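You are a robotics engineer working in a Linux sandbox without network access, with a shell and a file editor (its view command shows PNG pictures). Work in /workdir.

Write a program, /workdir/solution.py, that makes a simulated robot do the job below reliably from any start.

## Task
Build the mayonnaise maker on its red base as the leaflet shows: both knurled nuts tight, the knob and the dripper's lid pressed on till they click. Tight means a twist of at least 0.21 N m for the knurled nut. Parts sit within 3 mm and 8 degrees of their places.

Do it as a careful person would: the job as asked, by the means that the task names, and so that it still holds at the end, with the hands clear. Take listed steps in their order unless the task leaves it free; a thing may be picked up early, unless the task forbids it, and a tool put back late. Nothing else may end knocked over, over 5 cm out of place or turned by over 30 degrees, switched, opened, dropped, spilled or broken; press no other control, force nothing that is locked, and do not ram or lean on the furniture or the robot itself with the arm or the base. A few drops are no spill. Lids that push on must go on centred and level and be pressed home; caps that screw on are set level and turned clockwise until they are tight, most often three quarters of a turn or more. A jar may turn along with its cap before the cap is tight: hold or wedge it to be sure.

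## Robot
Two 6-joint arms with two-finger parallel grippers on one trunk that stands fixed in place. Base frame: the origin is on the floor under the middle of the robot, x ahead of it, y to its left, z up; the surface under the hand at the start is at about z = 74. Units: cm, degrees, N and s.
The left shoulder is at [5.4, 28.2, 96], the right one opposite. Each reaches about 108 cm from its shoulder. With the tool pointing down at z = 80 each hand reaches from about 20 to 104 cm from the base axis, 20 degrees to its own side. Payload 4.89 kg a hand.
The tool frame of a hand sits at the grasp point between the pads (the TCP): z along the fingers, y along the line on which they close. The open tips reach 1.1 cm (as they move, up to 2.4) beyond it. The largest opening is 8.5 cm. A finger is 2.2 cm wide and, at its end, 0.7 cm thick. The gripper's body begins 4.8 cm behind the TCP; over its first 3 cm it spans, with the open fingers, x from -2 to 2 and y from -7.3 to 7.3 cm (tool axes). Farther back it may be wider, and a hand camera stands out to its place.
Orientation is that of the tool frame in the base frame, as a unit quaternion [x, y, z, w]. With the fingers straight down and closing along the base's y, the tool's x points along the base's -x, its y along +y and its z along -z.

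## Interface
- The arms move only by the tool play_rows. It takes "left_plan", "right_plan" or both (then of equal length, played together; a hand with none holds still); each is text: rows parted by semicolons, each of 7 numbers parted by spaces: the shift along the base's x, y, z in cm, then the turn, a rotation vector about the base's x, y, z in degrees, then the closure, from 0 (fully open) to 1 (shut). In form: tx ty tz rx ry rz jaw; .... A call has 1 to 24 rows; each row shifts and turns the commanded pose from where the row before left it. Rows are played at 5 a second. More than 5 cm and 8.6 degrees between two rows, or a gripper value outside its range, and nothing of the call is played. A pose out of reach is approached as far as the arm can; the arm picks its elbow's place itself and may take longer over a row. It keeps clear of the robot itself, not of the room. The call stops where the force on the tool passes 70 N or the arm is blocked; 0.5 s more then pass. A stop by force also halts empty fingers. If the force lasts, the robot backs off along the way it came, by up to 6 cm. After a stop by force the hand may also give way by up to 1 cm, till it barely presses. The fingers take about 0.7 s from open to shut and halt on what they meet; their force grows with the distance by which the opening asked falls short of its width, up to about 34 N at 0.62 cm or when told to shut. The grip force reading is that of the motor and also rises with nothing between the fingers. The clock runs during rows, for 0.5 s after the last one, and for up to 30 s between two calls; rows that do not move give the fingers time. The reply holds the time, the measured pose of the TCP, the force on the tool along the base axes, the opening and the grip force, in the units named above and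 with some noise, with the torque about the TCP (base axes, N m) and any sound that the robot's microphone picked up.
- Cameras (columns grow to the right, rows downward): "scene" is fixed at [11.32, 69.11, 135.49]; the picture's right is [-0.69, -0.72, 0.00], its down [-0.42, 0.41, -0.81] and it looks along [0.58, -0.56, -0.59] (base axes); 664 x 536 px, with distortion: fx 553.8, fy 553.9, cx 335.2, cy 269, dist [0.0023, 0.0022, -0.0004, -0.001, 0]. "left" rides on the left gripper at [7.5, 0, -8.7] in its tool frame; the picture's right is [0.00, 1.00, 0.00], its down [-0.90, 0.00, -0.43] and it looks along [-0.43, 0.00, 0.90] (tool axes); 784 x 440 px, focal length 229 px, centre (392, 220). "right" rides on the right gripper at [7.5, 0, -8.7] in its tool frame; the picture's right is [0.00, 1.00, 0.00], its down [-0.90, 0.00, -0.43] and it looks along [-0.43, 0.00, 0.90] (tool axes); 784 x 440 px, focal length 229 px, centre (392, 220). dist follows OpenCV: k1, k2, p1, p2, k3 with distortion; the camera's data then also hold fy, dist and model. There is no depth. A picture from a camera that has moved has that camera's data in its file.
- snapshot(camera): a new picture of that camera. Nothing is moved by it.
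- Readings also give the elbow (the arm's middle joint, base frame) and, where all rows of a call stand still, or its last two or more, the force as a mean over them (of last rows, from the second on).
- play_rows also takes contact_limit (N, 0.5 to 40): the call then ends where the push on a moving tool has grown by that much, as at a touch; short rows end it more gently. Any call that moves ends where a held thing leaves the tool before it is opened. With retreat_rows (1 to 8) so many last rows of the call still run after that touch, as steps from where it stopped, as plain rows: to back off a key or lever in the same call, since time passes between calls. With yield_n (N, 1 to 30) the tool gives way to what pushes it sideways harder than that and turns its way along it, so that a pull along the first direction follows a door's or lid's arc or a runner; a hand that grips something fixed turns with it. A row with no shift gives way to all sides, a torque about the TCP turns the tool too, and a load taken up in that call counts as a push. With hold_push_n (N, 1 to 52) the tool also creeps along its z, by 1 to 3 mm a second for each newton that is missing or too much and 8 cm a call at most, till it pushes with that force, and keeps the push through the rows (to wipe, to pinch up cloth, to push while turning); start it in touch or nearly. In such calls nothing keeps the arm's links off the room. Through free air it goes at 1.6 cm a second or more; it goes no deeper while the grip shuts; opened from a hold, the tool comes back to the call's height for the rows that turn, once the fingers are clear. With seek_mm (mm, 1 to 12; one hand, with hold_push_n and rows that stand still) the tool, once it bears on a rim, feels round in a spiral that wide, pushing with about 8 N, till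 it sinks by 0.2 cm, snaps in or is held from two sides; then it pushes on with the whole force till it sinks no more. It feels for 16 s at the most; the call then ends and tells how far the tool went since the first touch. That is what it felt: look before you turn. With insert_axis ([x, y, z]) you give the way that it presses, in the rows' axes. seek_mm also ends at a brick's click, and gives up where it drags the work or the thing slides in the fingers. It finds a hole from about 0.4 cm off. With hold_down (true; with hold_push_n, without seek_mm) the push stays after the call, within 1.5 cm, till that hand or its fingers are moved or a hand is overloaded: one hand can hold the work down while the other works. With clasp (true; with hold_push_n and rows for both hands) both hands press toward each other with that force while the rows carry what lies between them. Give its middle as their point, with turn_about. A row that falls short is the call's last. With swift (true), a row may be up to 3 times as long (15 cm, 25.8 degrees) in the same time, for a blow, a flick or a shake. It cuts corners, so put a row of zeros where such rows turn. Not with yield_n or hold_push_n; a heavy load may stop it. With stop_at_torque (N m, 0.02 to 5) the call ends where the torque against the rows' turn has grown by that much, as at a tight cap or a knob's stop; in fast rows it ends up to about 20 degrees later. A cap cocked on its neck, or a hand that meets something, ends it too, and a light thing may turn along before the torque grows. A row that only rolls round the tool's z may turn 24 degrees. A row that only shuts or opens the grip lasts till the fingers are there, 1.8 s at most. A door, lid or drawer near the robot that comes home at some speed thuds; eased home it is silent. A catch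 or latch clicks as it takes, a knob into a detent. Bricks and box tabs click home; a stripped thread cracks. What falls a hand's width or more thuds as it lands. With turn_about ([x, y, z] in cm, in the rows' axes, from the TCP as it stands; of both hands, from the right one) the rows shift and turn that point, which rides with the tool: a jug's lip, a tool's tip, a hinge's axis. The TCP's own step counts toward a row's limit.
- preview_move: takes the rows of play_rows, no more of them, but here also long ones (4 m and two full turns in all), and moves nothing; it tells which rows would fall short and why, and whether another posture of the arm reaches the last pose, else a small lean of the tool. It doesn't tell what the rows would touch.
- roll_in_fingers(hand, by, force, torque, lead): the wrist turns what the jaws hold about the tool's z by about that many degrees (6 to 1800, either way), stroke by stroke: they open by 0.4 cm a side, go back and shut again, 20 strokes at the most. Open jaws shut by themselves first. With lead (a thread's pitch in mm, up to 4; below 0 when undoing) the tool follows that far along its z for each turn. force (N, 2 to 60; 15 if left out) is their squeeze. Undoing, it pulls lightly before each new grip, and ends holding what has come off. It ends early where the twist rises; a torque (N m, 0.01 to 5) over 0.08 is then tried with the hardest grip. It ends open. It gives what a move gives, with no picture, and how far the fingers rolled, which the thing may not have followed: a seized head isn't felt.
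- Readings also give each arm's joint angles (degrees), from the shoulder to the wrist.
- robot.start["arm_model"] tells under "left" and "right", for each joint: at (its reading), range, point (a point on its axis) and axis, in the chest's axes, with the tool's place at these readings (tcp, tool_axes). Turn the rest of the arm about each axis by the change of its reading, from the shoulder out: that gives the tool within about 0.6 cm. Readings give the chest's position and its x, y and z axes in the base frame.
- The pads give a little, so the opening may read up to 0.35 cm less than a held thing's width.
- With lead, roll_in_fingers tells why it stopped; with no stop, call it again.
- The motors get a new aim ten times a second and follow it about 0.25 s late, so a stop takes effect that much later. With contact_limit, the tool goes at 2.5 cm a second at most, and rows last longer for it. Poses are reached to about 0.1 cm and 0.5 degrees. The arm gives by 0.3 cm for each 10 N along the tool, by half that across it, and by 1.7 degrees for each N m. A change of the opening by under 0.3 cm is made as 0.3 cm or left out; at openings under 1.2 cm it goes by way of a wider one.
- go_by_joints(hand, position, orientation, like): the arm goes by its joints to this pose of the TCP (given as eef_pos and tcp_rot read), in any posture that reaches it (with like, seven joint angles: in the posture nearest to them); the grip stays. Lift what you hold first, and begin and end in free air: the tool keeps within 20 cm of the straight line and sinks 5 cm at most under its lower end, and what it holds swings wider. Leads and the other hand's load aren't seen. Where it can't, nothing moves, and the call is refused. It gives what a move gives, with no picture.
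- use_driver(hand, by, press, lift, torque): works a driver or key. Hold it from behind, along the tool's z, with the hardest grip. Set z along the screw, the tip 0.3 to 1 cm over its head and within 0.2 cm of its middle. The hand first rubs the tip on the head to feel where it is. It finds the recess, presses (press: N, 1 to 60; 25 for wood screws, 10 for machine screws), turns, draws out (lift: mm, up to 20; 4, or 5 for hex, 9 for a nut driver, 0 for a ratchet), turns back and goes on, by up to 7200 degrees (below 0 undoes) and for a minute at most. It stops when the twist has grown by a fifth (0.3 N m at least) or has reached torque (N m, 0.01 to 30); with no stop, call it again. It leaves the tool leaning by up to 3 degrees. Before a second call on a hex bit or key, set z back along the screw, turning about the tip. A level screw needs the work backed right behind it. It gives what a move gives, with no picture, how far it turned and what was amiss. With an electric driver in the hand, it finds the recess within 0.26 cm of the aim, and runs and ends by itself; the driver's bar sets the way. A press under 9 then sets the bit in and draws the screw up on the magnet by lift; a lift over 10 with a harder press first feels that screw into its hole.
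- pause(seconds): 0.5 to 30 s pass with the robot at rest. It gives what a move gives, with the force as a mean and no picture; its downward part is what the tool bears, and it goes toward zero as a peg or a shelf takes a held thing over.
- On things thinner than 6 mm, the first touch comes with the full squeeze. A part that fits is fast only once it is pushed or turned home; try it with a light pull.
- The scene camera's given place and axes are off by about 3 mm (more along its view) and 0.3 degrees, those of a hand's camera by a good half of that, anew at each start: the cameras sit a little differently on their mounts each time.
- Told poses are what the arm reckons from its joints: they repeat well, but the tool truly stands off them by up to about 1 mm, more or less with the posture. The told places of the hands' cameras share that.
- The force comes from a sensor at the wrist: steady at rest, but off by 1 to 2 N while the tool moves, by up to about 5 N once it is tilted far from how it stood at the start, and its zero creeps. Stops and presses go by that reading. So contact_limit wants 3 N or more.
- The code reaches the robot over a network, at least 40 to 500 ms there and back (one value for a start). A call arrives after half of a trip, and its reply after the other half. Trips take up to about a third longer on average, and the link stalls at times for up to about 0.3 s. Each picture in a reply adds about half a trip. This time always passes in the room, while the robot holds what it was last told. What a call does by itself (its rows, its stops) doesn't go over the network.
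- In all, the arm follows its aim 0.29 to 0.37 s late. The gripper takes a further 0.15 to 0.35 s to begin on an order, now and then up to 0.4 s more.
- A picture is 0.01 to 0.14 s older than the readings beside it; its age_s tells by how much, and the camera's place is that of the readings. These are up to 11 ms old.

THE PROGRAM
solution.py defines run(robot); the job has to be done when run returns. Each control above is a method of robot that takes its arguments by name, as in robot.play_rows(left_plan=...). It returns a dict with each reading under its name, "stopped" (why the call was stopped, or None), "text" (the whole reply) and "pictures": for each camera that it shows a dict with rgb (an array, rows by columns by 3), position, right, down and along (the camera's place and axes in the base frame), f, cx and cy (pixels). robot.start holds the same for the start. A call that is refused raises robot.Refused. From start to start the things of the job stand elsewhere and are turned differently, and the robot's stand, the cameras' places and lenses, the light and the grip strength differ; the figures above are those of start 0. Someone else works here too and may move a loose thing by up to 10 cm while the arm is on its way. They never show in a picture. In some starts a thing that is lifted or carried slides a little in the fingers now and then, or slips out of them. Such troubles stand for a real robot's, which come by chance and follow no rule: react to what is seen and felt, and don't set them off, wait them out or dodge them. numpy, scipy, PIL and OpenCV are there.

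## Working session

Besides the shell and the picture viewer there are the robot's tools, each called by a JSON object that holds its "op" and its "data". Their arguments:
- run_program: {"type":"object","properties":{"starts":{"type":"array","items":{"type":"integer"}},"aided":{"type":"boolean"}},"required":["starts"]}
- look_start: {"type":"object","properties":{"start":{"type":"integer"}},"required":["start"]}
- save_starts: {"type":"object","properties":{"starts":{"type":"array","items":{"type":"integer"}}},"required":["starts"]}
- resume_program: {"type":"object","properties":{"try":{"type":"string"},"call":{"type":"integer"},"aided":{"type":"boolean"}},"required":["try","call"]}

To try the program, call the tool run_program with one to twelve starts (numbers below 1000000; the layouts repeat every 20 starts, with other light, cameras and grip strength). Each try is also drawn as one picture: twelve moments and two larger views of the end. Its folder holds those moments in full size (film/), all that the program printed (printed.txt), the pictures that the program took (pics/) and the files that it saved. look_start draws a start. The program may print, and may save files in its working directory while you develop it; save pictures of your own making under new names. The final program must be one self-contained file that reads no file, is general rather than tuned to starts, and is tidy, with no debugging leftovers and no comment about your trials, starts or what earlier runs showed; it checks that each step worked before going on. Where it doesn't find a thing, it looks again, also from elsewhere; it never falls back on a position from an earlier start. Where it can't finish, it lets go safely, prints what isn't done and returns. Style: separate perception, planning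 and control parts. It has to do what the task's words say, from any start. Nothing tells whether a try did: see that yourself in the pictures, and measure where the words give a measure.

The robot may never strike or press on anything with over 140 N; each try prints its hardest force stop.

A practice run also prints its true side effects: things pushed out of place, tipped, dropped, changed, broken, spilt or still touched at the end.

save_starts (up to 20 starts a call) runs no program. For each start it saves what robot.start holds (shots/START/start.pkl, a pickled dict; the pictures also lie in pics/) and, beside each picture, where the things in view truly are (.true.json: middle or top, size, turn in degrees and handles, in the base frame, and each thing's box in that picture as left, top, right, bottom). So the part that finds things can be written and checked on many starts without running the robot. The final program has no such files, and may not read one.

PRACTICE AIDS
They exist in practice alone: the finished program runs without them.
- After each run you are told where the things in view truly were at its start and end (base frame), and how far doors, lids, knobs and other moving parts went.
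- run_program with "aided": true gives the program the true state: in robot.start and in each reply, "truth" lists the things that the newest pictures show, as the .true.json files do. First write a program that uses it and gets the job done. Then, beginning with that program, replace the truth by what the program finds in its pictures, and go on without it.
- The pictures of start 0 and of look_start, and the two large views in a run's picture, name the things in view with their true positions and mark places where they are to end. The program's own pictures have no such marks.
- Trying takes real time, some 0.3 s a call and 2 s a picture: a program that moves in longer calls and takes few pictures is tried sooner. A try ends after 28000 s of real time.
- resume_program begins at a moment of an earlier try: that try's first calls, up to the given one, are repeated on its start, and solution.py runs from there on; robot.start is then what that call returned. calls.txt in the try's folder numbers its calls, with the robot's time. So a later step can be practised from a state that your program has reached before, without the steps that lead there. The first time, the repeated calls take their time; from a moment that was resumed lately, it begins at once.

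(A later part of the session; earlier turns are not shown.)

View /workdir/runs/002_start1/pics/000_scene.png

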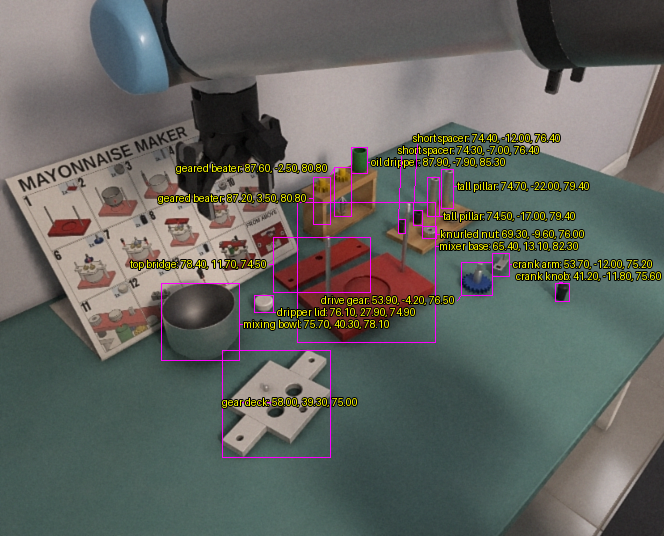

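```bash
cd /workdir; cat > tab.py <<'E'
import json,collections,pickle
T=collections.defaultdict(list)
for s in range(20):
    seen={}
    for c in ['scene','left','right']:
        for t in json.load(open(f'shots/{s}/pics/000_{c}.true.json'))['things']:
            seen[(t['name'],tuple(t['centre']))]=t
    for (n,c),t in seen.items(): T[n].append((s,c,t['yaw'],t['size'],t['foot_top_z'],[k for k in t if k not in('name','centre','size','yaw','tilt','foot_top_z','box')]))
for n,l in T.items():
    print(n)
    for x in l: print('  ',*x)
for s in range(20):
    d=pickle.load(open(f'shots/{s}/start.pkl','rb'))
    print(s,d['left_eef_pos'],d['right_eef_pos'],d['pictures']['scene']['position'],d['pictures']['scene']['f'],d['pictures']['left']['f'],d['pictures']['right']['f'],d['pictures']['left']['rgb'].shape,d['pictures']['scene']['rgb'].shape, d['chest position'])
E
python3 tab.py
```

```text
mixer base
   0 (64.6, 10.6, 82.3) -91.0 [21.0, 13.0, 16.7] [74.0, 90.6] []
   1 (65.4, 13.1, 82.3) -97.0 [21.0, 13.0, 16.7] [74.0, 90.6] []
   2 (66.2, 11.0, 82.3) -91.0 [21.0, 13.0, 16.7] [74.0, 90.6] []
   3 (61.7, 11.7, 82.3) -89.0 [21.0, 13.0, 16.7] [74.0, 90.6] []
   4 (62.4, 12.0, 82.3) -92.0 [21.0, 13.0, 16.7] [74.0, 90.6] []
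   5 (60.5, 13.8, 82.3) -92.0 [21.0, 13.0, 16.7] [74.0, 90.6] []
   6 (63.0, 10.9, 82.3) -78.0 [21.0, 13.0, 16.7] [74.0, 90.6] []
   7 (62.6, 12.2, 82.3) -81.0 [21.0, 13.0, 16.7] [74.0, 90.6] []
   8 (62.8, 11.8, 82.3) -82.0 [21.0, 13.0, 16.7] [74.0, 90.6] []
   9 (62.1, 10.8, 82.3) -90.0 [21.0, 13.0, 16.7] [74.0, 90.6] []
   10 (63.3, 13.1, 82.3) -88.0 [21.0, 13.0, 16.7] [74.0, 90.6] []
   11 (64.4, 12.1, 82.3) -102.0 [21.0, 13.0, 16.7] [74.0, 90.6] []
   12 (65.4, 12.4, 82.3) -95.0 [21.0, 13.0, 16.7] [74.0, 90.6] []
   13 (60.8, 11.5, 82.3) -82.0 [21.0, 13.0, 16.7] [74.0, 90.6] []
   14 (62.2, 11.4, 82.3) -83.0 [21.0, 13.0, 16.7] [74.0, 90.6] []
   15 (60.7, 12.7, 82.3) -78.0 [21.0, 13.0, 16.7] [74.0, 90.6] []
   16 (60.1, 13.6, 82.3) -88.0 [21.0, 13.0, 16.7] [74.0, 90.6] []
   17 (62.9, 11.2, 82.3) -78.0 [21.0, 13.0, 16.7] [74.0, 90.6] []
   18 (60.3, 11.1, 82.3) -76.0 [21.0, 13.0, 16.7] [74.0, 90.6] []
   19 (67.1, 12.5, 82.3) -92.0 [21.0, 13.0, 16.7] [74.0, 90.6] []
mixing bowl
   0 (75.2, 40.8, 78.1) -82.0 [11.2, 11.0, 8.2] [74.0, 82.2] []
   1 (75.7, 40.3, 78.1) -86.0 [11.2, 11.0, 8.2] [74.0, 82.2] []
   2 (74.6, 41.3, 78.1) -76.0 [11.2, 11.0, 8.2] [74.0, 82.2] []
   3 (75.5, 39.5, 78.1) -80.0 [11.2, 11.0, 8.2] [74.0, 82.2] []
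   4 (76.4, 37.6, 78.1) -92.0 [11.2, 11.0, 8.2] [74.0, 82.2] []
   5 (75.7, 41.6, 78.1) -76.0 [11.2, 11.0, 8.2] [74.0, 82.2] []
   6 (75.6, 41.5, 78.1) -94.0 [11.2, 11.0, 8.2] [74.0, 82.2] []
   7 (74.6, 40.8, 78.1) -102.0 [11.2, 11.0, 8.2] [74.0, 82.2] []
   8 (74.7, 40.7, 78.1) -99.0 [11.2, 11.0, 8.2] [74.0, 82.2] []
   9 (75.2, 38.2, 78.1) -98.0 [11.2, 11.0, 8.2] [74.0, 82.2] []
   10 (74.0, 37.9, 78.1) -94.0 [11.2, 11.0, 8.2] [74.0, 82.2] []
   11 (73.5, 37.9, 78.1) -100.0 [11.2, 11.0, 8.2] [74.0, 82.2] []
   12 (73.1, 42.1, 78.1) -105.0 [11.2, 11.0, 8.2] [74.0, 82.2] []
   13 (75.4, 39.0, 78.1) -64.0 [11.2, 11.0, 8.2] [74.0, 82.2] []
   14 (76.7, 43.0, 78.1) -89.0 [11.2, 11.0, 8.2] [74.0, 82.2] []
   15 (73.9, 41.5, 78.1) -104.0 [11.2, 11.0, 8.2] [74.0, 82.2] []
   16 (73.2, 41.0, 78.1) -73.0 [11.2, 11.0, 8.2] [74.0, 82.2] []
   17 (72.2, 40.6, 78.1) -88.0 [11.2, 11.0, 8.2] [74.0, 82.2] []
   18 (73.7, 39.0, 78.1) -82.0 [11.2, 11.0, 8.2] [74.0, 82.2] []
   19 (74.7, 39.3, 78.1) -109.0 [11.2, 11.0, 8.2] [74.0, 82.2] []
gear deck
   0 (55.6, 37.9, 75.0) -68.0 [20.0, 11.2, 2.1] [74.0, 76.1] []
   1 (58.0, 39.3, 75.0) -77.0 [20.0, 11.2, 2.1] [74.0, 76.1] []
   2 (50.1, 35.6, 75.0) -123.0 [20.0, 11.2, 2.1] [74.0, 76.1] []
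   3 (59.0, 36.5, 75.0) -88.0 [20.0, 11.2, 2.1] [74.0, 76.1] []
   4 (53.8, 38.8, 75.0) -67.0 [20.0, 11.2, 2.1] [74.0, 76.1] []
   5 (55.8, 37.8, 75.0) -112.0 [20.0, 11.2, 2.1] [74.0, 76.1] []
   6 (56.9, 38.8, 75.0) -101.0 [20.0, 11.2, 2.1] [74.0, 76.1] []
   7 (59.5, 37.0, 75.0) -99.0 [20.0, 11.2, 2.1] [74.0, 76.1] []
   8 (57.4, 36.2, 75.0) -100.0 [20.0, 11.2, 2.1] [74.0, 76.1] []
   9 (55.2, 37.1, 75.0) -80.0 [20.0, 11.2, 2.1] [74.0, 76.1] []
   10 (55.6, 37.6, 75.0) -92.0 [20.0, 11.2, 2.1] [74.0, 76.1] []
   11 (51.4, 37.3, 75.0) -65.0 [20.0, 11.2, 2.1] [74.0, 76.1] []
   12 (52.1, 38.0, 75.0) -106.0 [20.0, 11.2, 2.1] [74.0, 76.1] []
   13 (55.9, 37.8, 75.0) -54.0 [20.0, 11.2, 2.1] [74.0, 76.1] []
   14 (57.8, 40.7, 75.0) -87.0 [20.0, 11.2, 2.1] [74.0, 76.1] []
   15 (55.5, 39.2, 75.0) -98.0 [20.0, 11.2, 2.1] [74.0, 76.1] []
   16 (53.7, 39.4, 75.0) -101.0 [20.0, 11.2, 2.1] [74.0, 76.1] []
   17 (56.5, 37.2, 75.0) -100.0 [20.0, 11.2, 2.1] [74.0, 76.1] []
   18 (57.4, 36.9, 75.0) -80.0 [20.0, 11.2, 2.1] [74.0, 76.1] []
   19 (49.0, 26.0, 75.0) -105.0 [20.0, 11.2, 2.1] [74.0, 76.1] []
geared beater
   0 (89.8, -4.8, 80.8) -121.0 [3.4, 3.4, 11.2] [75.1, 86.4] []
   0 (86.7, -9.9, 80.8) -121.0 [3.4, 3.4, 11.2] [75.1, 86.4] []
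   1 (87.2, 3.5, 80.8) -86.0 [3.4, 3.4, 11.2] [75.1, 86.4] []
   1 (87.6, -2.5, 80.8) -86.0 [3.4, 3.4, 11.2] [75.1, 86.4] []
   2 (92.3, -5.4, 80.8) -121.0 [3.4, 3.4, 11.2] [75.1, 86.4] []
   2 (89.3, -10.5, 80.8) -121.0 [3.4, 3.4, 11.2] [75.1, 86.4] []
   3 (80.2, -7.1, 80.8) -64.0 [3.4, 3.4, 11.2] [75.1, 86.4] []
   3 (82.8, -12.5, 80.8) -64.0 [3.4, 3.4, 11.2] [75.1, 86.4] []
   4 (83.5, -7.7, 80.8) -67.0 [3.4, 3.4, 11.2] [75.1, 86.4] []
   4 (85.9, -13.3, 80.8) -67.0 [3.4, 3.4, 11.2] [75.1, 86.4] []
   5 (78.4, -8.8, 80.8) -73.0 [3.4, 3.4, 11.2] [75.1, 86.4] []
   5 (80.2, -14.6, 80.8) -73.0 [3.4, 3.4, 11.2] [75.1, 86.4] []
   6 (83.4, -11.3, 80.8) -115.0 [3.4, 3.4, 11.2] [75.1, 86.4] []
   6 (80.9, -16.7, 80.8) -115.0 [3.4, 3.4, 11.2] [75.1, 86.4] []
   7 (83.2, -11.1, 80.8) -104.0 [3.4, 3.4, 11.2] [75.1, 86.4] []
   7 (81.7, -16.9, 80.8) -104.0 [3.4, 3.4, 11.2] [75.1, 86.4] []
   8 (89.8, -8.1, 80.8) -111.0 [3.4, 3.4, 11.2] [75.1, 86.4] []
   8 (87.7, -13.7, 80.8) -111.0 [3.4, 3.4, 11.2] [75.1, 86.4] []
   9 (76.9, -8.3, 80.8) -87.0 [3.4, 3.4, 11.2] [75.1, 86.4] []
   9 (77.3, -14.3, 80.8) -87.0 [3.4, 3.4, 11.2] [75.1, 86.4] []
   10 (91.0, -3.6, 80.8) -94.0 [3.4, 3.4, 11.2] [75.1, 86.4] []
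   10 (90.6, -9.6, 80.8) -94.0 [3.4, 3.4, 11.2] [75.1, 86.4] []
   11 (81.5, -8.5, 80.8) -94.0 [3.4, 3.4, 11.2] [75.1, 86.4] []
   11 (81.1, -14.5, 80.8) -94.0 [3.4, 3.4, 11.2] [75.1, 86.4] []
   12 (80.1, -8.2, 80.8) -92.0 [3.4, 3.4, 11.2] [75.1, 86.4] []
   12 (79.9, -14.2, 80.8) -92.0 [3.4, 3.4, 11.2] [75.1, 86.4] []
   13 (78.3, -11.6, 80.8) -85.0 [3.4, 3.4, 11.2] [75.1, 86.4] []
   13 (78.8, -17.6, 80.8) -85.0 [3.4, 3.4, 11.2] [75.1, 86.4] []
   14 (79.4, -11.3, 80.8) -60.0 [3.4, 3.4, 11.2] [75.1, 86.4] []
   14 (82.4, -16.5, 80.8) -60.0 [3.4, 3.4, 11.2] [75.1, 86.4] []
   15 (87.4, 2.8, 80.8) -91.0 [3.4, 3.4, 11.2] [75.1, 86.4] []
   15 (87.3, -3.2, 80.8) -91.0 [3.4, 3.4, 11.2] [75.1, 86.4] []
   16 (87.4, 0.3, 80.8) -74.0 [3.4, 3.4, 11.2] [75.1, 86.4] []
   16 (89.0, -5.5, 80.8) -74.0 [3.4, 3.4, 11.2] [75.1, 86.4] []
   17 (85.3, -6.2, 80.8) -121.0 [3.4, 3.4, 11.2] [75.1, 86.4] []
   17 (82.2, -11.3, 80.8) -121.0 [3.4, 3.4, 11.2] [75.1, 86.4] []
   18 (85.2, -9.4, 80.8) -109.0 [3.4, 3.4, 11.2] [75.1, 86.4] []
   18 (83.2, -15.1, 80.8) -109.0 [3.4, 3.4, 11.2] [75.1, 86.4] []
   19 (80.6, -5.9, 80.8) -80.0 [3.4, 3.4, 11.2] [75.1, 86.4] []
   19 (81.6, -11.8, 80.8) -80.0 [3.4, 3.4, 11.2] [75.1, 86.4] []
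drive gear
   0 (47.2, -2.9, 76.5) -61.0 [5.4, 5.4, 5.1] [74.0, 79.1] []
   1 (53.9, -4.2, 76.5) -64.0 [5.4, 5.4, 5.1] [74.0, 79.1] []
   2 (50.7, -1.9, 76.5) -70.0 [5.4, 5.4, 5.1] [74.0, 79.1] []
   3 (50.0, 3.9, 76.5) -99.0 [5.4, 5.4, 5.1] [74.0, 79.1] []
   4 (49.1, 5.0, 76.5) -111.0 [5.4, 5.4, 5.1] [74.0, 79.1] []
   5 (47.2, -2.4, 76.5) -78.0 [5.4, 5.4, 5.1] [74.0, 79.1] []
   6 (49.7, 0.5, 76.5) -91.0 [5.4, 5.4, 5.1] [74.0, 79.1] []
   7 (46.4, 0.5, 76.5) -99.0 [5.4, 5.4, 5.1] [74.0, 79.1] []
   8 (47.8, -3.4, 76.5) -84.0 [5.4, 5.4, 5.1] [74.0, 79.1] []
   9 (46.5, 6.1, 76.5) -107.0 [5.4, 5.4, 5.1] [74.0, 79.1] []
   10 (46.9, 3.7, 76.5) -79.0 [5.4, 5.4, 5.1] [74.0, 79.1] []
   11 (48.5, 0.3, 76.5) -62.0 [5.4, 5.4, 5.1] [74.0, 79.1] []
   12 (48.6, 3.8, 76.5) -56.0 [5.4, 5.4, 5.1] [74.0, 79.1] []
   13 (47.5, 2.3, 76.5) -128.0 [5.4, 5.4, 5.1] [74.0, 79.1] []
   14 (47.7, 1.8, 76.5) -122.0 [5.4, 5.4, 5.1] [74.0, 79.1] []
   15 (54.3, -6.5, 76.5) -101.0 [5.4, 5.4, 5.1] [74.0, 79.1] []
   16 (44.8, 6.7, 76.5) -94.0 [5.4, 5.4, 5.1] [74.0, 79.1] []
   17 (45.3, -2.4, 76.5) -93.0 [5.4, 5.4, 5.1] [74.0, 79.1] []
   18 (50.1, -4.9, 76.5) -91.0 [5.4, 5.4, 5.1] [74.0, 79.1] []
   19 (49.4, 5.1, 76.5) -68.0 [5.4, 5.4, 5.1] [74.0, 79.1] []
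top bridge
   0 (78.8, 13.0, 74.5) -93.0 [20.0, 5.4, 1.0] [74.0, 75.0] []
   1 (78.4, 11.7, 74.5) -94.0 [20.0, 5.4, 1.0] [74.0, 75.0] []
   2 (79.3, 11.4, 74.5) -92.0 [20.0, 5.4, 1.0] [74.0, 75.0] []
   3 (78.1, 12.5, 74.5) -86.0 [20.0, 5.4, 1.0] [74.0, 75.0] []
   4 (76.7, 11.4, 74.5) -81.0 [20.0, 5.4, 1.0] [74.0, 75.0] []
   5 (76.6, 8.6, 74.5) -102.0 [20.0, 5.4, 1.0] [74.0, 75.0] []
   6 (78.3, 10.2, 74.5) -96.0 [20.0, 5.4, 1.0] [74.0, 75.0] []
   7 (78.3, 11.9, 74.5) -91.0 [20.0, 5.4, 1.0] [74.0, 75.0] []
   8 (77.5, 14.3, 74.5) -77.0 [20.0, 5.4, 1.0] [74.0, 75.0] []
   9 (76.8, 14.3, 74.5) -72.0 [20.0, 5.4, 1.0] [74.0, 75.0] []
   10 (75.3, 8.7, 74.5) -90.0 [20.0, 5.4, 1.0] [74.0, 75.0] []
   11 (79.0, 14.3, 74.5) -95.0 [20.0, 5.4, 1.0] [74.0, 75.0] []
   12 (79.5, 7.6, 74.5) -91.0 [20.0, 5.4, 1.0] [74.0, 75.0] []
   13 (75.2, 12.6, 74.5) -77.0 [20.0, 5.4, 1.0] [74.0, 75.0] []
   14 (78.5, 10.3, 74.5) -96.0 [20.0, 5.4, 1.0] [74.0, 75.0] []
   15 (76.9, 11.3, 74.5) -102.0 [20.0, 5.4, 1.0] [74.0, 75.0] []
   16 (78.5, 16.9, 74.5) -89.0 [20.0, 5.4, 1.0] [74.0, 75.0] []
   17 (78.0, 18.5, 74.5) -90.0 [20.0, 5.4, 1.0] [74.0, 75.0] []
   18 (75.8, 9.9, 74.5) -81.0 [20.0, 5.4, 1.0] [74.0, 75.0] []
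   19 (79.3, 10.3, 74.5) -94.0 [20.0, 5.4, 1.0] [74.0, 75.0] []
crank arm
   0 (55.5, -9.9, 75.2) -56.0 [5.0, 1.7, 2.4] [74.0, 76.4] []
   1 (53.7, -12.0, 75.2) -77.0 [5.0, 1.7, 2.4] [74.0, 76.4] []
   2 (52.0, -15.3, 75.2) -97.0 [5.0, 1.7, 2.4] [74.0, 76.4] []
   3 (52.5, -11.0, 75.2) -82.0 [5.0, 1.7, 2.4] [74.0, 76.4] []
   4 (53.0, -4.3, 75.2) -121.0 [5.0, 1.7, 2.4] [74.0, 76.4] []
   5 (49.7, -12.1, 75.2) -105.0 [5.0, 1.7, 2.4] [74.0, 76.4] []
   6 (56.3, -15.0, 75.2) -71.0 [5.0, 1.7, 2.4] [74.0, 76.4] []
   7 (55.3, -12.2, 75.2) -102.0 [5.0, 1.7, 2.4] [74.0, 76.4] []
   8 (50.2, -17.6, 75.2) -89.0 [5.0, 1.7, 2.4] [74.0, 76.4] []
   9 (58.3, -12.8, 75.2) -61.0 [5.0, 1.7, 2.4] [74.0, 76.4] []
   10 (54.8, -11.7, 75.2) -50.0 [5.0, 1.7, 2.4] [74.0, 76.4] []
   11 (47.8, -7.8, 75.2) -104.0 [5.0, 1.7, 2.4] [74.0, 76.4] []
   12 (48.5, -11.7, 75.2) -53.0 [5.0, 1.7, 2.4] [74.0, 76.4] []
   13 (43.8, -5.9, 75.2) -125.0 [5.0, 1.7, 2.4] [74.0, 76.4] []
   14 (45.5, -6.3, 75.2) -91.0 [5.0, 1.7, 2.4] [74.0, 76.4] []
   15 (55.4, -14.3, 75.2) -115.0 [5.0, 1.7, 2.4] [74.0, 76.4] []
   16 (62.4, -15.8, 75.2) -68.0 [5.0, 1.7, 2.4] [74.0, 76.4] []
   17 (48.0, -13.8, 75.2) -90.0 [5.0, 1.7, 2.4] [74.0, 76.4] []
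   18 (41.8, -7.1, 75.2) -110.0 [5.0, 1.7, 2.4] [74.0, 76.4] []
   19 (48.1, -12.7, 75.2) -102.0 [5.0, 1.7, 2.4] [74.0, 76.4] []
oil dripper
   0 (83.9, -14.6, 85.3) -121.0 [3.2, 3.2, 6.6] [82.0, 88.6] []
   1 (87.9, -7.9, 85.3) -86.0 [3.2, 3.2, 6.6] [82.0, 88.6] []
   2 (86.5, -15.3, 85.3) -121.0 [3.2, 3.2, 6.6] [82.0, 88.6] []
   3 (85.3, -17.4, 85.3) -64.0 [3.2, 3.2, 6.6] [82.0, 88.6] []
   4 (88.0, -18.3, 85.3) -67.0 [3.2, 3.2, 6.6] [82.0, 88.6] []
   5 (81.8, -19.8, 85.3) -73.0 [3.2, 3.2, 6.6] [82.0, 88.6] []
   6 (78.5, -21.7, 85.3) -115.0 [3.2, 3.2, 6.6] [82.0, 88.6] []
   7 (80.4, -22.2, 85.3) -104.0 [3.2, 3.2, 6.6] [82.0, 88.6] []
   8 (85.8, -18.8, 85.3) -111.0 [3.2, 3.2, 6.6] [82.0, 88.6] []
   9 (77.6, -19.8, 85.3) -87.0 [3.2, 3.2, 6.6] [82.0, 88.6] []
   10 (90.3, -15.1, 85.3) -94.0 [3.2, 3.2, 6.6] [82.0, 88.6] []
   11 (80.8, -20.0, 85.3) -94.0 [3.2, 3.2, 6.6] [82.0, 88.6] []
   12 (79.7, -19.7, 85.3) -92.0 [3.2, 3.2, 6.6] [82.0, 88.6] []
   13 (79.3, -23.1, 85.3) -85.0 [3.2, 3.2, 6.6] [82.0, 88.6] []
   14 (85.1, -21.3, 85.3) -60.0 [3.2, 3.2, 6.6] [82.0, 88.6] []
   15 (87.2, -8.7, 85.3) -91.0 [3.2, 3.2, 6.6] [82.0, 88.6] []
   16 (90.5, -10.7, 85.3) -74.0 [3.2, 3.2, 6.6] [82.0, 88.6] []
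   17 (79.4, -16.0, 85.3) -121.0 [3.2, 3.2, 6.6] [82.0, 88.6] []
   18 (81.4, -20.3, 85.3) -109.0 [3.2, 3.2, 6.6] [82.0, 88.6] []
   19 (82.5, -17.2, 85.3) -80.0 [3.2, 3.2, 6.6] [82.0, 88.6] []
tall pillar
   0 (70.6, -16.5, 79.4) -105.0 [1.8, 1.8, 8.5] [75.2, 83.7] []
   0 (69.2, -21.3, 79.4) -105.0 [1.8, 1.8, 8.5] [75.2, 83.7] []
   1 (74.5, -17.0, 79.4) -88.0 [1.8, 1.8, 8.5] [75.2, 83.7] []
   1 (74.7, -22.0, 79.4) -88.0 [1.8, 1.8, 8.5] [75.2, 83.7] []
   2 (71.9, -14.4, 79.4) -86.0 [1.8, 1.8, 8.5] [75.2, 83.7] []
   2 (72.3, -19.4, 79.4) -86.0 [1.8, 1.8, 8.5] [75.2, 83.7] []
   3 (71.5, -13.6, 79.4) -92.0 [1.8, 1.8, 8.5] [75.2, 83.7] []
   3 (71.3, -18.6, 79.4) -92.0 [1.8, 1.8, 8.5] [75.2, 83.7] []
   4 (68.6, -13.7, 79.4) -90.0 [1.8, 1.8, 8.5] [75.2, 83.7] []
   4 (68.7, -18.7, 79.4) -90.0 [1.8, 1.8, 8.5] [75.2, 83.7] []
   5 (69.1, -16.8, 79.4) -92.0 [1.8, 1.8, 8.5] [75.2, 83.7] []
   5 (68.9, -21.8, 79.4) -92.0 [1.8, 1.8, 8.5] [75.2, 83.7] []
   6 (69.0, -18.8, 79.4) -91.0 [1.8, 1.8, 8.5] [75.2, 83.7] []
   6 (68.9, -23.8, 79.4) -91.0 [1.8, 1.8, 8.5] [75.2, 83.7] []
   7 (69.8, -15.2, 79.4) -102.0 [1.8, 1.8, 8.5] [75.2, 83.7] []
   7 (68.8, -20.1, 79.4) -102.0 [1.8, 1.8, 8.5] [75.2, 83.7] []
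   8 (69.8, -18.0, 79.4) -100.0 [1.8, 1.8, 8.5] [75.2, 83.7] []
   8 (68.9, -22.9, 79.4) -100.0 [1.8, 1.8, 8.5] [75.2, 83.7] []
   9 (69.8, -15.0, 79.4) -90.0 [1.8, 1.8, 8.5] [75.2, 83.7] []
   9 (69.8, -20.0, 79.4) -90.0 [1.8, 1.8, 8.5] [75.2, 83.7] []
   10 (72.5, -18.8, 79.4) -83.0 [1.8, 1.8, 8.5] [75.2, 83.7] []
   10 (73.2, -23.7, 79.4) -83.0 [1.8, 1.8, 8.5] [75.2, 83.7] []
   11 (72.9, -14.5, 79.4) -93.0 [1.8, 1.8, 8.5] [75.2, 83.7] []
   11 (72.6, -19.5, 79.4) -93.0 [1.8, 1.8, 8.5] [75.2, 83.7] []
   12 (70.1, -16.2, 79.4) -80.0 [1.8, 1.8, 8.5] [75.2, 83.7] []
   12 (70.9, -21.2, 79.4) -80.0 [1.8, 1.8, 8.5] [75.2, 83.7] []
   13 (68.0, -15.3, 79.4) -90.0 [1.8, 1.8, 8.5] [75.2, 83.7] []
   13 (68.0, -20.3, 79.4) -90.0 [1.8, 1.8, 8.5] [75.2, 83.7] []
   14 (68.8, -18.1, 79.4) -93.0 [1.8, 1.8, 8.5] [75.2, 83.7] []
   14 (68.5, -23.1, 79.4) -93.0 [1.8, 1.8, 8.5] [75.2, 83.7] []
   15 (70.1, -17.0, 79.4) -104.0 [1.8, 1.8, 8.5] [75.2, 83.7] []
   15 (68.9, -21.8, 79.4) -104.0 [1.8, 1.8, 8.5] [75.2, 83.7] []
   16 (73.4, -13.2, 79.4) -90.0 [1.8, 1.8, 8.5] [75.2, 83.7] []
   16 (73.4, -18.2, 79.4) -90.0 [1.8, 1.8, 8.5] [75.2, 83.7] []
   17 (71.4, -17.9, 79.4) -91.0 [1.8, 1.8, 8.5] [75.2, 83.7] []
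   17 (71.3, -22.9, 79.4) -91.0 [1.8, 1.8, 8.5] [75.2, 83.7] []
   18 (69.8, -17.0, 79.4) -97.0 [1.8, 1.8, 8.5] [75.2, 83.7] []
   18 (69.2, -22.0, 79.4) -97.0 [1.8, 1.8, 8.5] [75.2, 83.7] []
   19 (69.9, -13.1, 79.4) -83.0 [1.8, 1.8, 8.5] [75.2, 83.7] []
   19 (70.5, -18.1, 79.4) -83.0 [1.8, 1.8, 8.5] [75.2, 83.7] []
short spacer
   0 (73.2, -6.9, 76.4) -105.0 [1.8, 1.8, 2.5] [75.2, 77.7] []
   0 (71.9, -11.7, 76.4) -105.0 [1.8, 1.8, 2.5] [75.2, 77.7] []
   1 (74.3, -7.0, 76.4) -88.0 [1.8, 1.8, 2.5] [75.2, 77.7] []
   1 (74.4, -12.0, 76.4) -88.0 [1.8, 1.8, 2.5] [75.2, 77.7] []
   2 (71.2, -4.4, 76.4) -86.0 [1.8, 1.8, 2.5] [75.2, 77.7] []
   2 (71.5, -9.4, 76.4) -86.0 [1.8, 1.8, 2.5] [75.2, 77.7] []
   3 (71.9, -3.6, 76.4) -92.0 [1.8, 1.8, 2.5] [75.2, 77.7] []
   3 (71.7, -8.6, 76.4) -92.0 [1.8, 1.8, 2.5] [75.2, 77.7] []
   4 (68.6, -3.7, 76.4) -90.0 [1.8, 1.8, 2.5] [75.2, 77.7] []
   4 (68.6, -8.7, 76.4) -90.0 [1.8, 1.8, 2.5] [75.2, 77.7] []
   5 (69.4, -6.8, 76.4) -92.0 [1.8, 1.8, 2.5] [75.2, 77.7] []
   5 (69.2, -11.8, 76.4) -92.0 [1.8, 1.8, 2.5] [75.2, 77.7] []
   6 (69.3, -8.8, 76.4) -91.0 [1.8, 1.8, 2.5] [75.2, 77.7] []
   6 (69.1, -13.8, 76.4) -91.0 [1.8, 1.8, 2.5] [75.2, 77.7] []
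   7 (71.8, -5.5, 76.4) -102.0 [1.8, 1.8, 2.5] [75.2, 77.7] []
   7 (70.8, -10.3, 76.4) -102.0 [1.8, 1.8, 2.5] [75.2, 77.7] []
   8 (71.4, -8.2, 76.4) -100.0 [1.8, 1.8, 2.5] [75.2, 77.7] []
   8 (70.6, -13.1, 76.4) -100.0 [1.8, 1.8, 2.5] [75.2, 77.7] []
   9 (69.8, -5.0, 76.4) -90.0 [1.8, 1.8, 2.5] [75.2, 77.7] []
   9 (69.8, -10.0, 76.4) -90.0 [1.8, 1.8, 2.5] [75.2, 77.7] []
   10 (71.2, -8.8, 76.4) -83.0 [1.8, 1.8, 2.5] [75.2, 77.7] []
   10 (71.9, -13.8, 76.4) -83.0 [1.8, 1.8, 2.5] [75.2, 77.7] []
   11 (73.4, -4.5, 76.4) -93.0 [1.8, 1.8, 2.5] [75.2, 77.7] []
   11 (73.2, -9.5, 76.4) -93.0 [1.8, 1.8, 2.5] [75.2, 77.7] []
   12 (68.4, -6.4, 76.4) -80.0 [1.8, 1.8, 2.5] [75.2, 77.7] []
   12 (69.2, -11.3, 76.4) -80.0 [1.8, 1.8, 2.5] [75.2, 77.7] []
   13 (67.9, -5.3, 76.4) -90.0 [1.8, 1.8, 2.5] [75.2, 77.7] []
   13 (67.9, -10.3, 76.4) -90.0 [1.8, 1.8, 2.5] [75.2, 77.7] []
   14 (69.3, -8.1, 76.4) -93.0 [1.8, 1.8, 2.5] [75.2, 77.7] []
   14 (69.0, -13.1, 76.4) -93.0 [1.8, 1.8, 2.5] [75.2, 77.7] []
   15 (72.4, -7.3, 76.4) -104.0 [1.8, 1.8, 2.5] [75.2, 77.7] []
   15 (71.3, -12.1, 76.4) -104.0 [1.8, 1.8, 2.5] [75.2, 77.7] []
   16 (73.3, -3.2, 76.4) -90.0 [1.8, 1.8, 2.5] [75.2, 77.7] []
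   16 (73.3, -8.2, 76.4) -90.0 [1.8, 1.8, 2.5] [75.2, 77.7] []
   17 (71.7, -7.9, 76.4) -91.0 [1.8, 1.8, 2.5] [75.2, 77.7] []
   17 (71.5, -12.9, 76.4) -91.0 [1.8, 1.8, 2.5] [75.2, 77.7] []
   18 (71.0, -7.1, 76.4) -97.0 [1.8, 1.8, 2.5] [75.2, 77.7] []
   18 (70.4, -12.1, 76.4) -97.0 [1.8, 1.8, 2.5] [75.2, 77.7] []
   19 (68.7, -3.2, 76.4) -83.0 [1.8, 1.8, 2.5] [75.2, 77.7] []
   19 (69.3, -8.1, 76.4) -83.0 [1.8, 1.8, 2.5] [75.2, 77.7] []
crank knob
   0 (45.6, -14.4, 75.6) -66.0 [1.9, 1.9, 3.2] [74.0, 77.2] []
   1 (41.2, -11.8, 75.6) -88.0 [1.9, 1.9, 3.2] [74.0, 77.2] []
   2 (59.2, -11.7, 75.6) -75.0 [1.9, 1.9, 3.2] [74.0, 77.2] []
   3 (54.7, -23.8, 75.6) -109.0 [1.9, 1.9, 3.2] [74.0, 77.2] []
   4 (52.1, -13.7, 75.6) -63.0 [1.9, 1.9, 3.2] [74.0, 77.2] []
   5 (50.7, -20.6, 75.6) -112.0 [1.9, 1.9, 3.2] [74.0, 77.2] []
   6 (48.1, -17.5, 75.6) -75.0 [1.9, 1.9, 3.2] [74.0, 77.2] []
   7 (51.2, -23.4, 75.6) -68.0 [1.9, 1.9, 3.2] [74.0, 77.2] []
   8 (49.5, -10.9, 75.6) -112.0 [1.9, 1.9, 3.2] [74.0, 77.2] []
   9 (51.9, -25.0, 75.6) -123.0 [1.9, 1.9, 3.2] [74.0, 77.2] []
   10 (54.5, -21.3, 75.6) -106.0 [1.9, 1.9, 3.2] [74.0, 77.2] []
   11 (60.2, -11.9, 75.6) -126.0 [1.9, 1.9, 3.2] [74.0, 77.2] []
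   12 (54.5, -11.1, 75.6) -82.0 [1.9, 1.9, 3.2] [74.0, 77.2] []
   13 (55.5, -18.9, 75.6) -106.0 [1.9, 1.9, 3.2] [74.0, 77.2] []
   14 (48.4, -23.3, 75.6) -99.0 [1.9, 1.9, 3.2] [74.0, 77.2] []
   15 (48.8, -17.9, 75.6) -90.0 [1.9, 1.9, 3.2] [74.0, 77.2] []
   16 (50.4, -12.8, 75.6) -66.0 [1.9, 1.9, 3.2] [74.0, 77.2] []
   17 (42.8, -11.0, 75.6) -85.0 [1.9, 1.9, 3.2] [74.0, 77.2] []
   18 (48.7, -12.2, 75.6) -95.0 [1.9, 1.9, 3.2] [74.0, 77.2] []
   19 (56.1, -20.8, 75.6) -114.0 [1.9, 1.9, 3.2] [74.0, 77.2] []
dripper lid
   0 (68.9, 27.9, 74.9) -78.0 [3.2, 3.2, 1.9] [74.0, 75.9] []
   1 (76.1, 27.9, 74.9) -66.0 [3.2, 3.2, 1.9] [74.0, 75.9] []
   2 (78.8, 26.4, 74.9) -82.0 [3.2, 3.2, 1.9] [74.0, 75.9] []
   3 (79.9, 26.2, 74.9) -81.0 [3.2, 3.2, 1.9] [74.0, 75.9] []
   4 (67.7, 26.2, 74.9) -77.0 [3.2, 3.2, 1.9] [74.0, 75.9] []
   5 (70.5, 28.4, 74.9) -58.0 [3.2, 3.2, 1.9] [74.0, 75.9] []
   6 (69.7, 31.3, 74.9) -96.0 [3.2, 3.2, 1.9] [74.0, 75.9] []
   7 (74.8, 28.6, 74.9) -117.0 [3.2, 3.2, 1.9] [74.0, 75.9] []
   8 (71.0, 30.6, 74.9) -82.0 [3.2, 3.2, 1.9] [74.0, 75.9] []
   9 (73.7, 28.4, 74.9) -85.0 [3.2, 3.2, 1.9] [74.0, 75.9] []
   10 (74.3, 28.2, 74.9) -121.0 [3.2, 3.2, 1.9] [74.0, 75.9] []
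   11 (70.1, 27.4, 74.9) -94.0 [3.2, 3.2, 1.9] [74.0, 75.9] []
   12 (73.4, 32.0, 74.9) -86.0 [3.2, 3.2, 1.9] [74.0, 75.9] []
   13 (76.1, 27.4, 74.9) -96.0 [3.2, 3.2, 1.9] [74.0, 75.9] []
   14 (69.3, 32.9, 74.9) -126.0 [3.2, 3.2, 1.9] [74.0, 75.9] []
   15 (76.8, 26.2, 74.9) -102.0 [3.2, 3.2, 1.9] [74.0, 75.9] []
   16 (70.2, 20.0, 74.9) -86.0 [3.2, 3.2, 1.9] [74.0, 75.9] []
   17 (71.3, 29.7, 74.9) -102.0 [3.2, 3.2, 1.9] [74.0, 75.9] []
   18 (68.6, 28.1, 74.9) -102.0 [3.2, 3.2, 1.9] [74.0, 75.9] []
   19 (75.4, 27.8, 74.9) -89.0 [3.2, 3.2, 1.9] [74.0, 75.9] []
knurled nut
   0 (67.7, -8.0, 76.0) -105.0 [2.8, 2.8, 1.6] [75.2, 76.8] []
   1 (69.3, -9.6, 76.0) -88.0 [2.8, 2.8, 1.6] [75.2, 76.8] []
   2 (66.4, -7.3, 76.0) -86.0 [2.8, 2.8, 1.6] [75.2, 76.8] []
   3 (66.8, -5.9, 76.0) -92.0 [2.8, 2.8, 1.6] [75.2, 76.8] []
   4 (63.6, -6.2, 76.0) -90.0 [2.8, 2.8, 1.6] [75.2, 76.8] []
   5 (64.3, -9.2, 76.0) -92.0 [2.8, 2.8, 1.6] [75.2, 76.8] []
   6 (64.2, -11.2, 76.0) -91.0 [2.8, 2.8, 1.6] [75.2, 76.8] []
   7 (66.4, -6.9, 76.0) -102.0 [2.8, 2.8, 1.6] [75.2, 76.8] []
   8 (66.1, -9.8, 76.0) -100.0 [2.8, 2.8, 1.6] [75.2, 76.8] []
   9 (64.8, -7.5, 76.0) -90.0 [2.8, 2.8, 1.6] [75.2, 76.8] []
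   10 (66.6, -12.0, 76.0) -83.0 [2.8, 2.8, 1.6] [75.2, 76.8] []
   11 (68.3, -6.7, 76.0) -93.0 [2.8, 2.8, 1.6] [75.2, 76.8] []
   12 (63.9, -9.7, 76.0) -80.0 [2.8, 2.8, 1.6] [75.2, 76.8] []
   13 (62.9, -7.8, 76.0) -90.0 [2.8, 2.8, 1.6] [75.2, 76.8] []
   14 (64.2, -10.3, 76.0) -93.0 [2.8, 2.8, 1.6] [75.2, 76.8] []
   15 (67.0, -8.5, 76.0) -104.0 [2.8, 2.8, 1.6] [75.2, 76.8] []
   16 (68.3, -5.7, 76.0) -90.0 [2.8, 2.8, 1.6] [75.2, 76.8] []
   17 (66.6, -10.3, 76.0) -91.0 [2.8, 2.8, 1.6] [75.2, 76.8] []
   18 (65.7, -9.0, 76.0) -97.0 [2.8, 2.8, 1.6] [75.2, 76.8] []
   19 (64.1, -6.2, 76.0) -83.0 [2.8, 2.8, 1.6] [75.2, 76.8] []
0 [61.7, 26.3, 102.84] [54.87, -24.33, 104.24] [ 11.32  69.11 135.49] 553.8 228.7 228.7 (440, 784, 3) (536, 664, 3) [-0.01, -0.01, 95.99]
1 [68.87, 35.27, 101.87] [56.92, -27.79, 105.64] [ 14.23  70.09 137.77] 555.5 228.7 228.7 (440, 784, 3) (536, 664, 3) [0.0, 0.0, 96.0]
2 [50.5, 24.25, 107.82] [65.56, -23.35, 102.27] [ 27.65 -28.   164.15] 588.3 228.7 228.7 (440, 784, 3) (536, 664, 3) [0.01, 0.01, 96.0]
3 [67.68, 31.59, 101.34] [64.14, -24.42, 100.81] [ 20.37  70.96 144.67] 623.5 228.7 228.7 (440, 784, 3) (536, 664, 3) [-0.02, 0.01, 95.99]
4 [58.84, 21.18, 102.94] [64.17, -28.07, 102.93] [ 22.67 -36.56 159.12] 636.0 228.7 228.7 (440, 784, 3) (536, 664, 3) [0.0, -0.01, 96.0]
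5 [62.08, 23.91, 105.57] [50.37, -24.55, 108.63] [ 41.19  -9.51 176.25] 540.6 228.7 228.7 (440, 784, 3) (536, 664, 3) [-0.01, 0.0, 96.01]
6 [57.46, 26.83, 98.84] [55.75, -22.4, 99.64] [ 35.48   1.08 175.09] 716.6 228.7 228.7 (440, 784, 3) (536, 664, 3) [0.01, 0.0, 95.99]
7 [59.75, 21.36, 102.95] [56.43, -18.58, 107.03] [ 26.84  72.94 145.88] 631.5 228.7 228.7 (440, 784, 3) (536, 664, 3) [0.01, -0.0, 96.0]
8 [55.93, 23.04, 101.75] [51.96, -21.11, 103.32] [ 39.16  -6.61 174.79] 600.7 228.7 228.7 (440, 784, 3) (536, 664, 3) [-0.03, 0.0, 96.01]
9 [60.82, 31.67, 98.98] [52.0, -20.96, 107.63] [ 13.91  -5.73 208.59] 716.6 228.7 228.7 (440, 784, 3) (536, 664, 3) [-0.01, -0.01, 95.99]
10 [65.13, 22.07, 107.31] [62.1, -27.75, 104.02] [ 14.97  63.62 142.74] 588.8 228.7 228.7 (440, 784, 3) (536, 664, 3) [0.0, 0.01, 96.01]
11 [67.63, 26.67, 105.17] [57.35, -20.14, 108.66] [ 20.73 -61.27 115.88] 648.3 228.7 228.7 (440, 784, 3) (536, 664, 3) [-0.01, -0.01, 96.02]
12 [65.09, 26.02, 100.72] [60.95, -21.91, 106.81] [  9.35  63.29 142.35] 609.9 228.7 228.7 (440, 784, 3) (536, 664, 3) [0.01, -0.01, 96.0]
13 [67.99, 23.6, 99.83] [65.03, -25.19, 108.34] [ 40.14  13.06 183.38] 637.9 228.7 228.7 (440, 784, 3) (536, 664, 3) [-0.01, -0.0, 96.0]
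14 [54.13, 14.59, 103.14] [66.57, -24.48, 107.08] [ 23.76 -33.95 158.17] 547.7 228.7 228.7 (440, 784, 3) (536, 664, 3) [0.0, -0.02, 96.01]
15 [70.51, 35.85, 99.25] [65.04, -34.87, 106.28] [ 28.98 -45.9  160.18] 608.6 228.7 228.7 (440, 784, 3) (536, 664, 3) [0.01, 0.01, 95.98]
16 [52.62, 30.49, 106.48] [60.32, -18.36, 108.58] [ 13.29  69.65 140.59] 580.2 228.7 228.7 (440, 784, 3) (536, 664, 3) [-0.01, 0.01, 96.0]
17 [51.96, 21.1, 100.66] [67.77, -31.34, 101.48] [ 34.32 -48.38 156.21] 635.2 228.7 228.7 (440, 784, 3) (536, 664, 3) [0.01, -0.0, 96.02]
18 [67.65, 32.29, 98.82] [65.7, -36.4, 108.42] [ 21.22 -40.59 162.61] 716.6 228.7 228.7 (440, 784, 3) (536, 664, 3) [0.0, -0.01, 96.0]
19 [53.17, 17.73, 107.69] [61.68, -20.04, 100.65] [ 24.4   64.   145.29] 606.0 228.7 228.7 (440, 784, 3) (536, 664, 3) [0.0, -0.0, 96.0]
```

```bash
cd /workdir; mkdir -p v; cat > mont.py <<'E'
import sys,cv2,numpy as np
def mont(ims,cols):
    h=max(i.shape[0] for i in ims);w=max(i.shape[1] for i in ims)
    rows=(len(ims)+cols-1)//cols
    M=np.zeros((rows*h,cols*w,3),np.uint8)
    for k,i in enumerate(ims):
        M[k//cols*h:k//cols*h+i.shape[0],k%cols*w:k%cols*w+i.shape[1]]=i
    return M
if __name__=='__main__':
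    out=sys.argv[1];cols=int(sys.argv[2]);sc=float(sys.argv[3])
    ims=[cv2.resize(cv2.imread(f),None,fx=sc,fy=sc,interpolation=cv2.INTER_AREA if sc<1 else cv2.INTER_CUBIC) for f in sys.argv[4:]]
    cv2.imwrite(out,mont(ims,cols))
E
python3 mont.py v/a.png 3 0.9 shots/{2,3,4,5,6,7,8,9,10}/pics/000_scene.png
```

```text
(no output)
```

View /workdir/v/a.png

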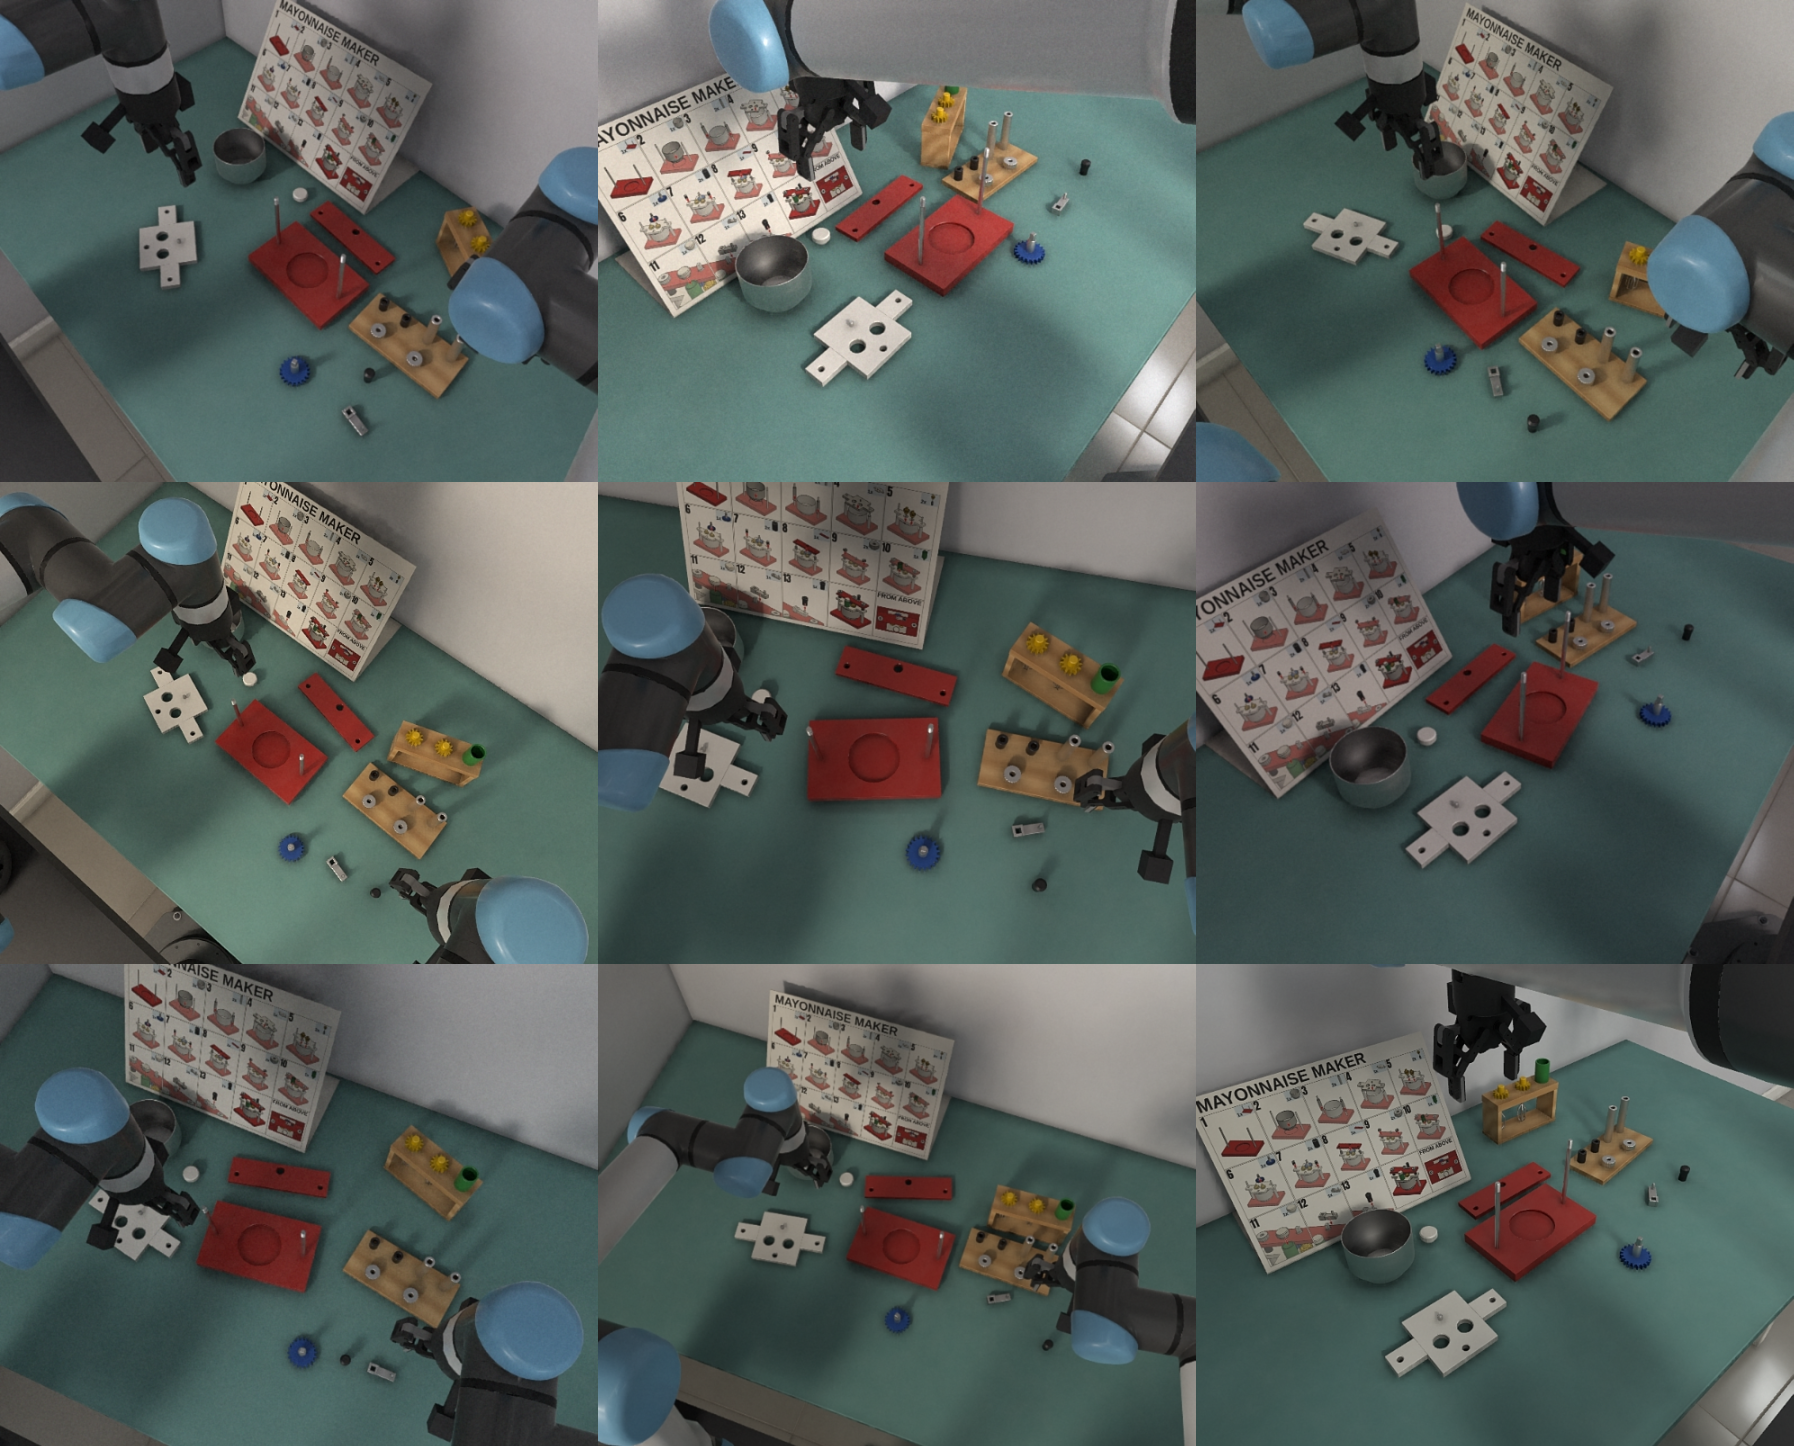

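```bash
cd /workdir; python3 mont.py v/a.png 1 2 shots/0/pics/000_scene.png; python3 mont.py v/b.png 1 2 shots/10/pics/000_scene.png; python3 -c "
import numpy,scipy,cv2,PIL;print(numpy.__version__,scipy.__version__,cv2.__version__,PIL.__version__)
import importlib
for m in ['matplotlib','numba','skimage','sklearn','torch','mujoco']:
    try: importlib.import_module(m);print(m,'ok')
    except Exception as e: print(m,'no')
"; which gcc cc
```

```text
2.3.5 1.16.1 4.12.0 12.3.0
matplotlib no
numba no
skimage no
sklearn no
torch no
mujoco okwhich: no gcc in (/usr/local/sbin:/usr/local/bin:/usr/sbin:/usr/bin:/sbin:/bin)
which: no cc in (/usr/local/sbin:/usr/local/bin:/usr/sbin:/usr/bin:/sbin:/bin)
```

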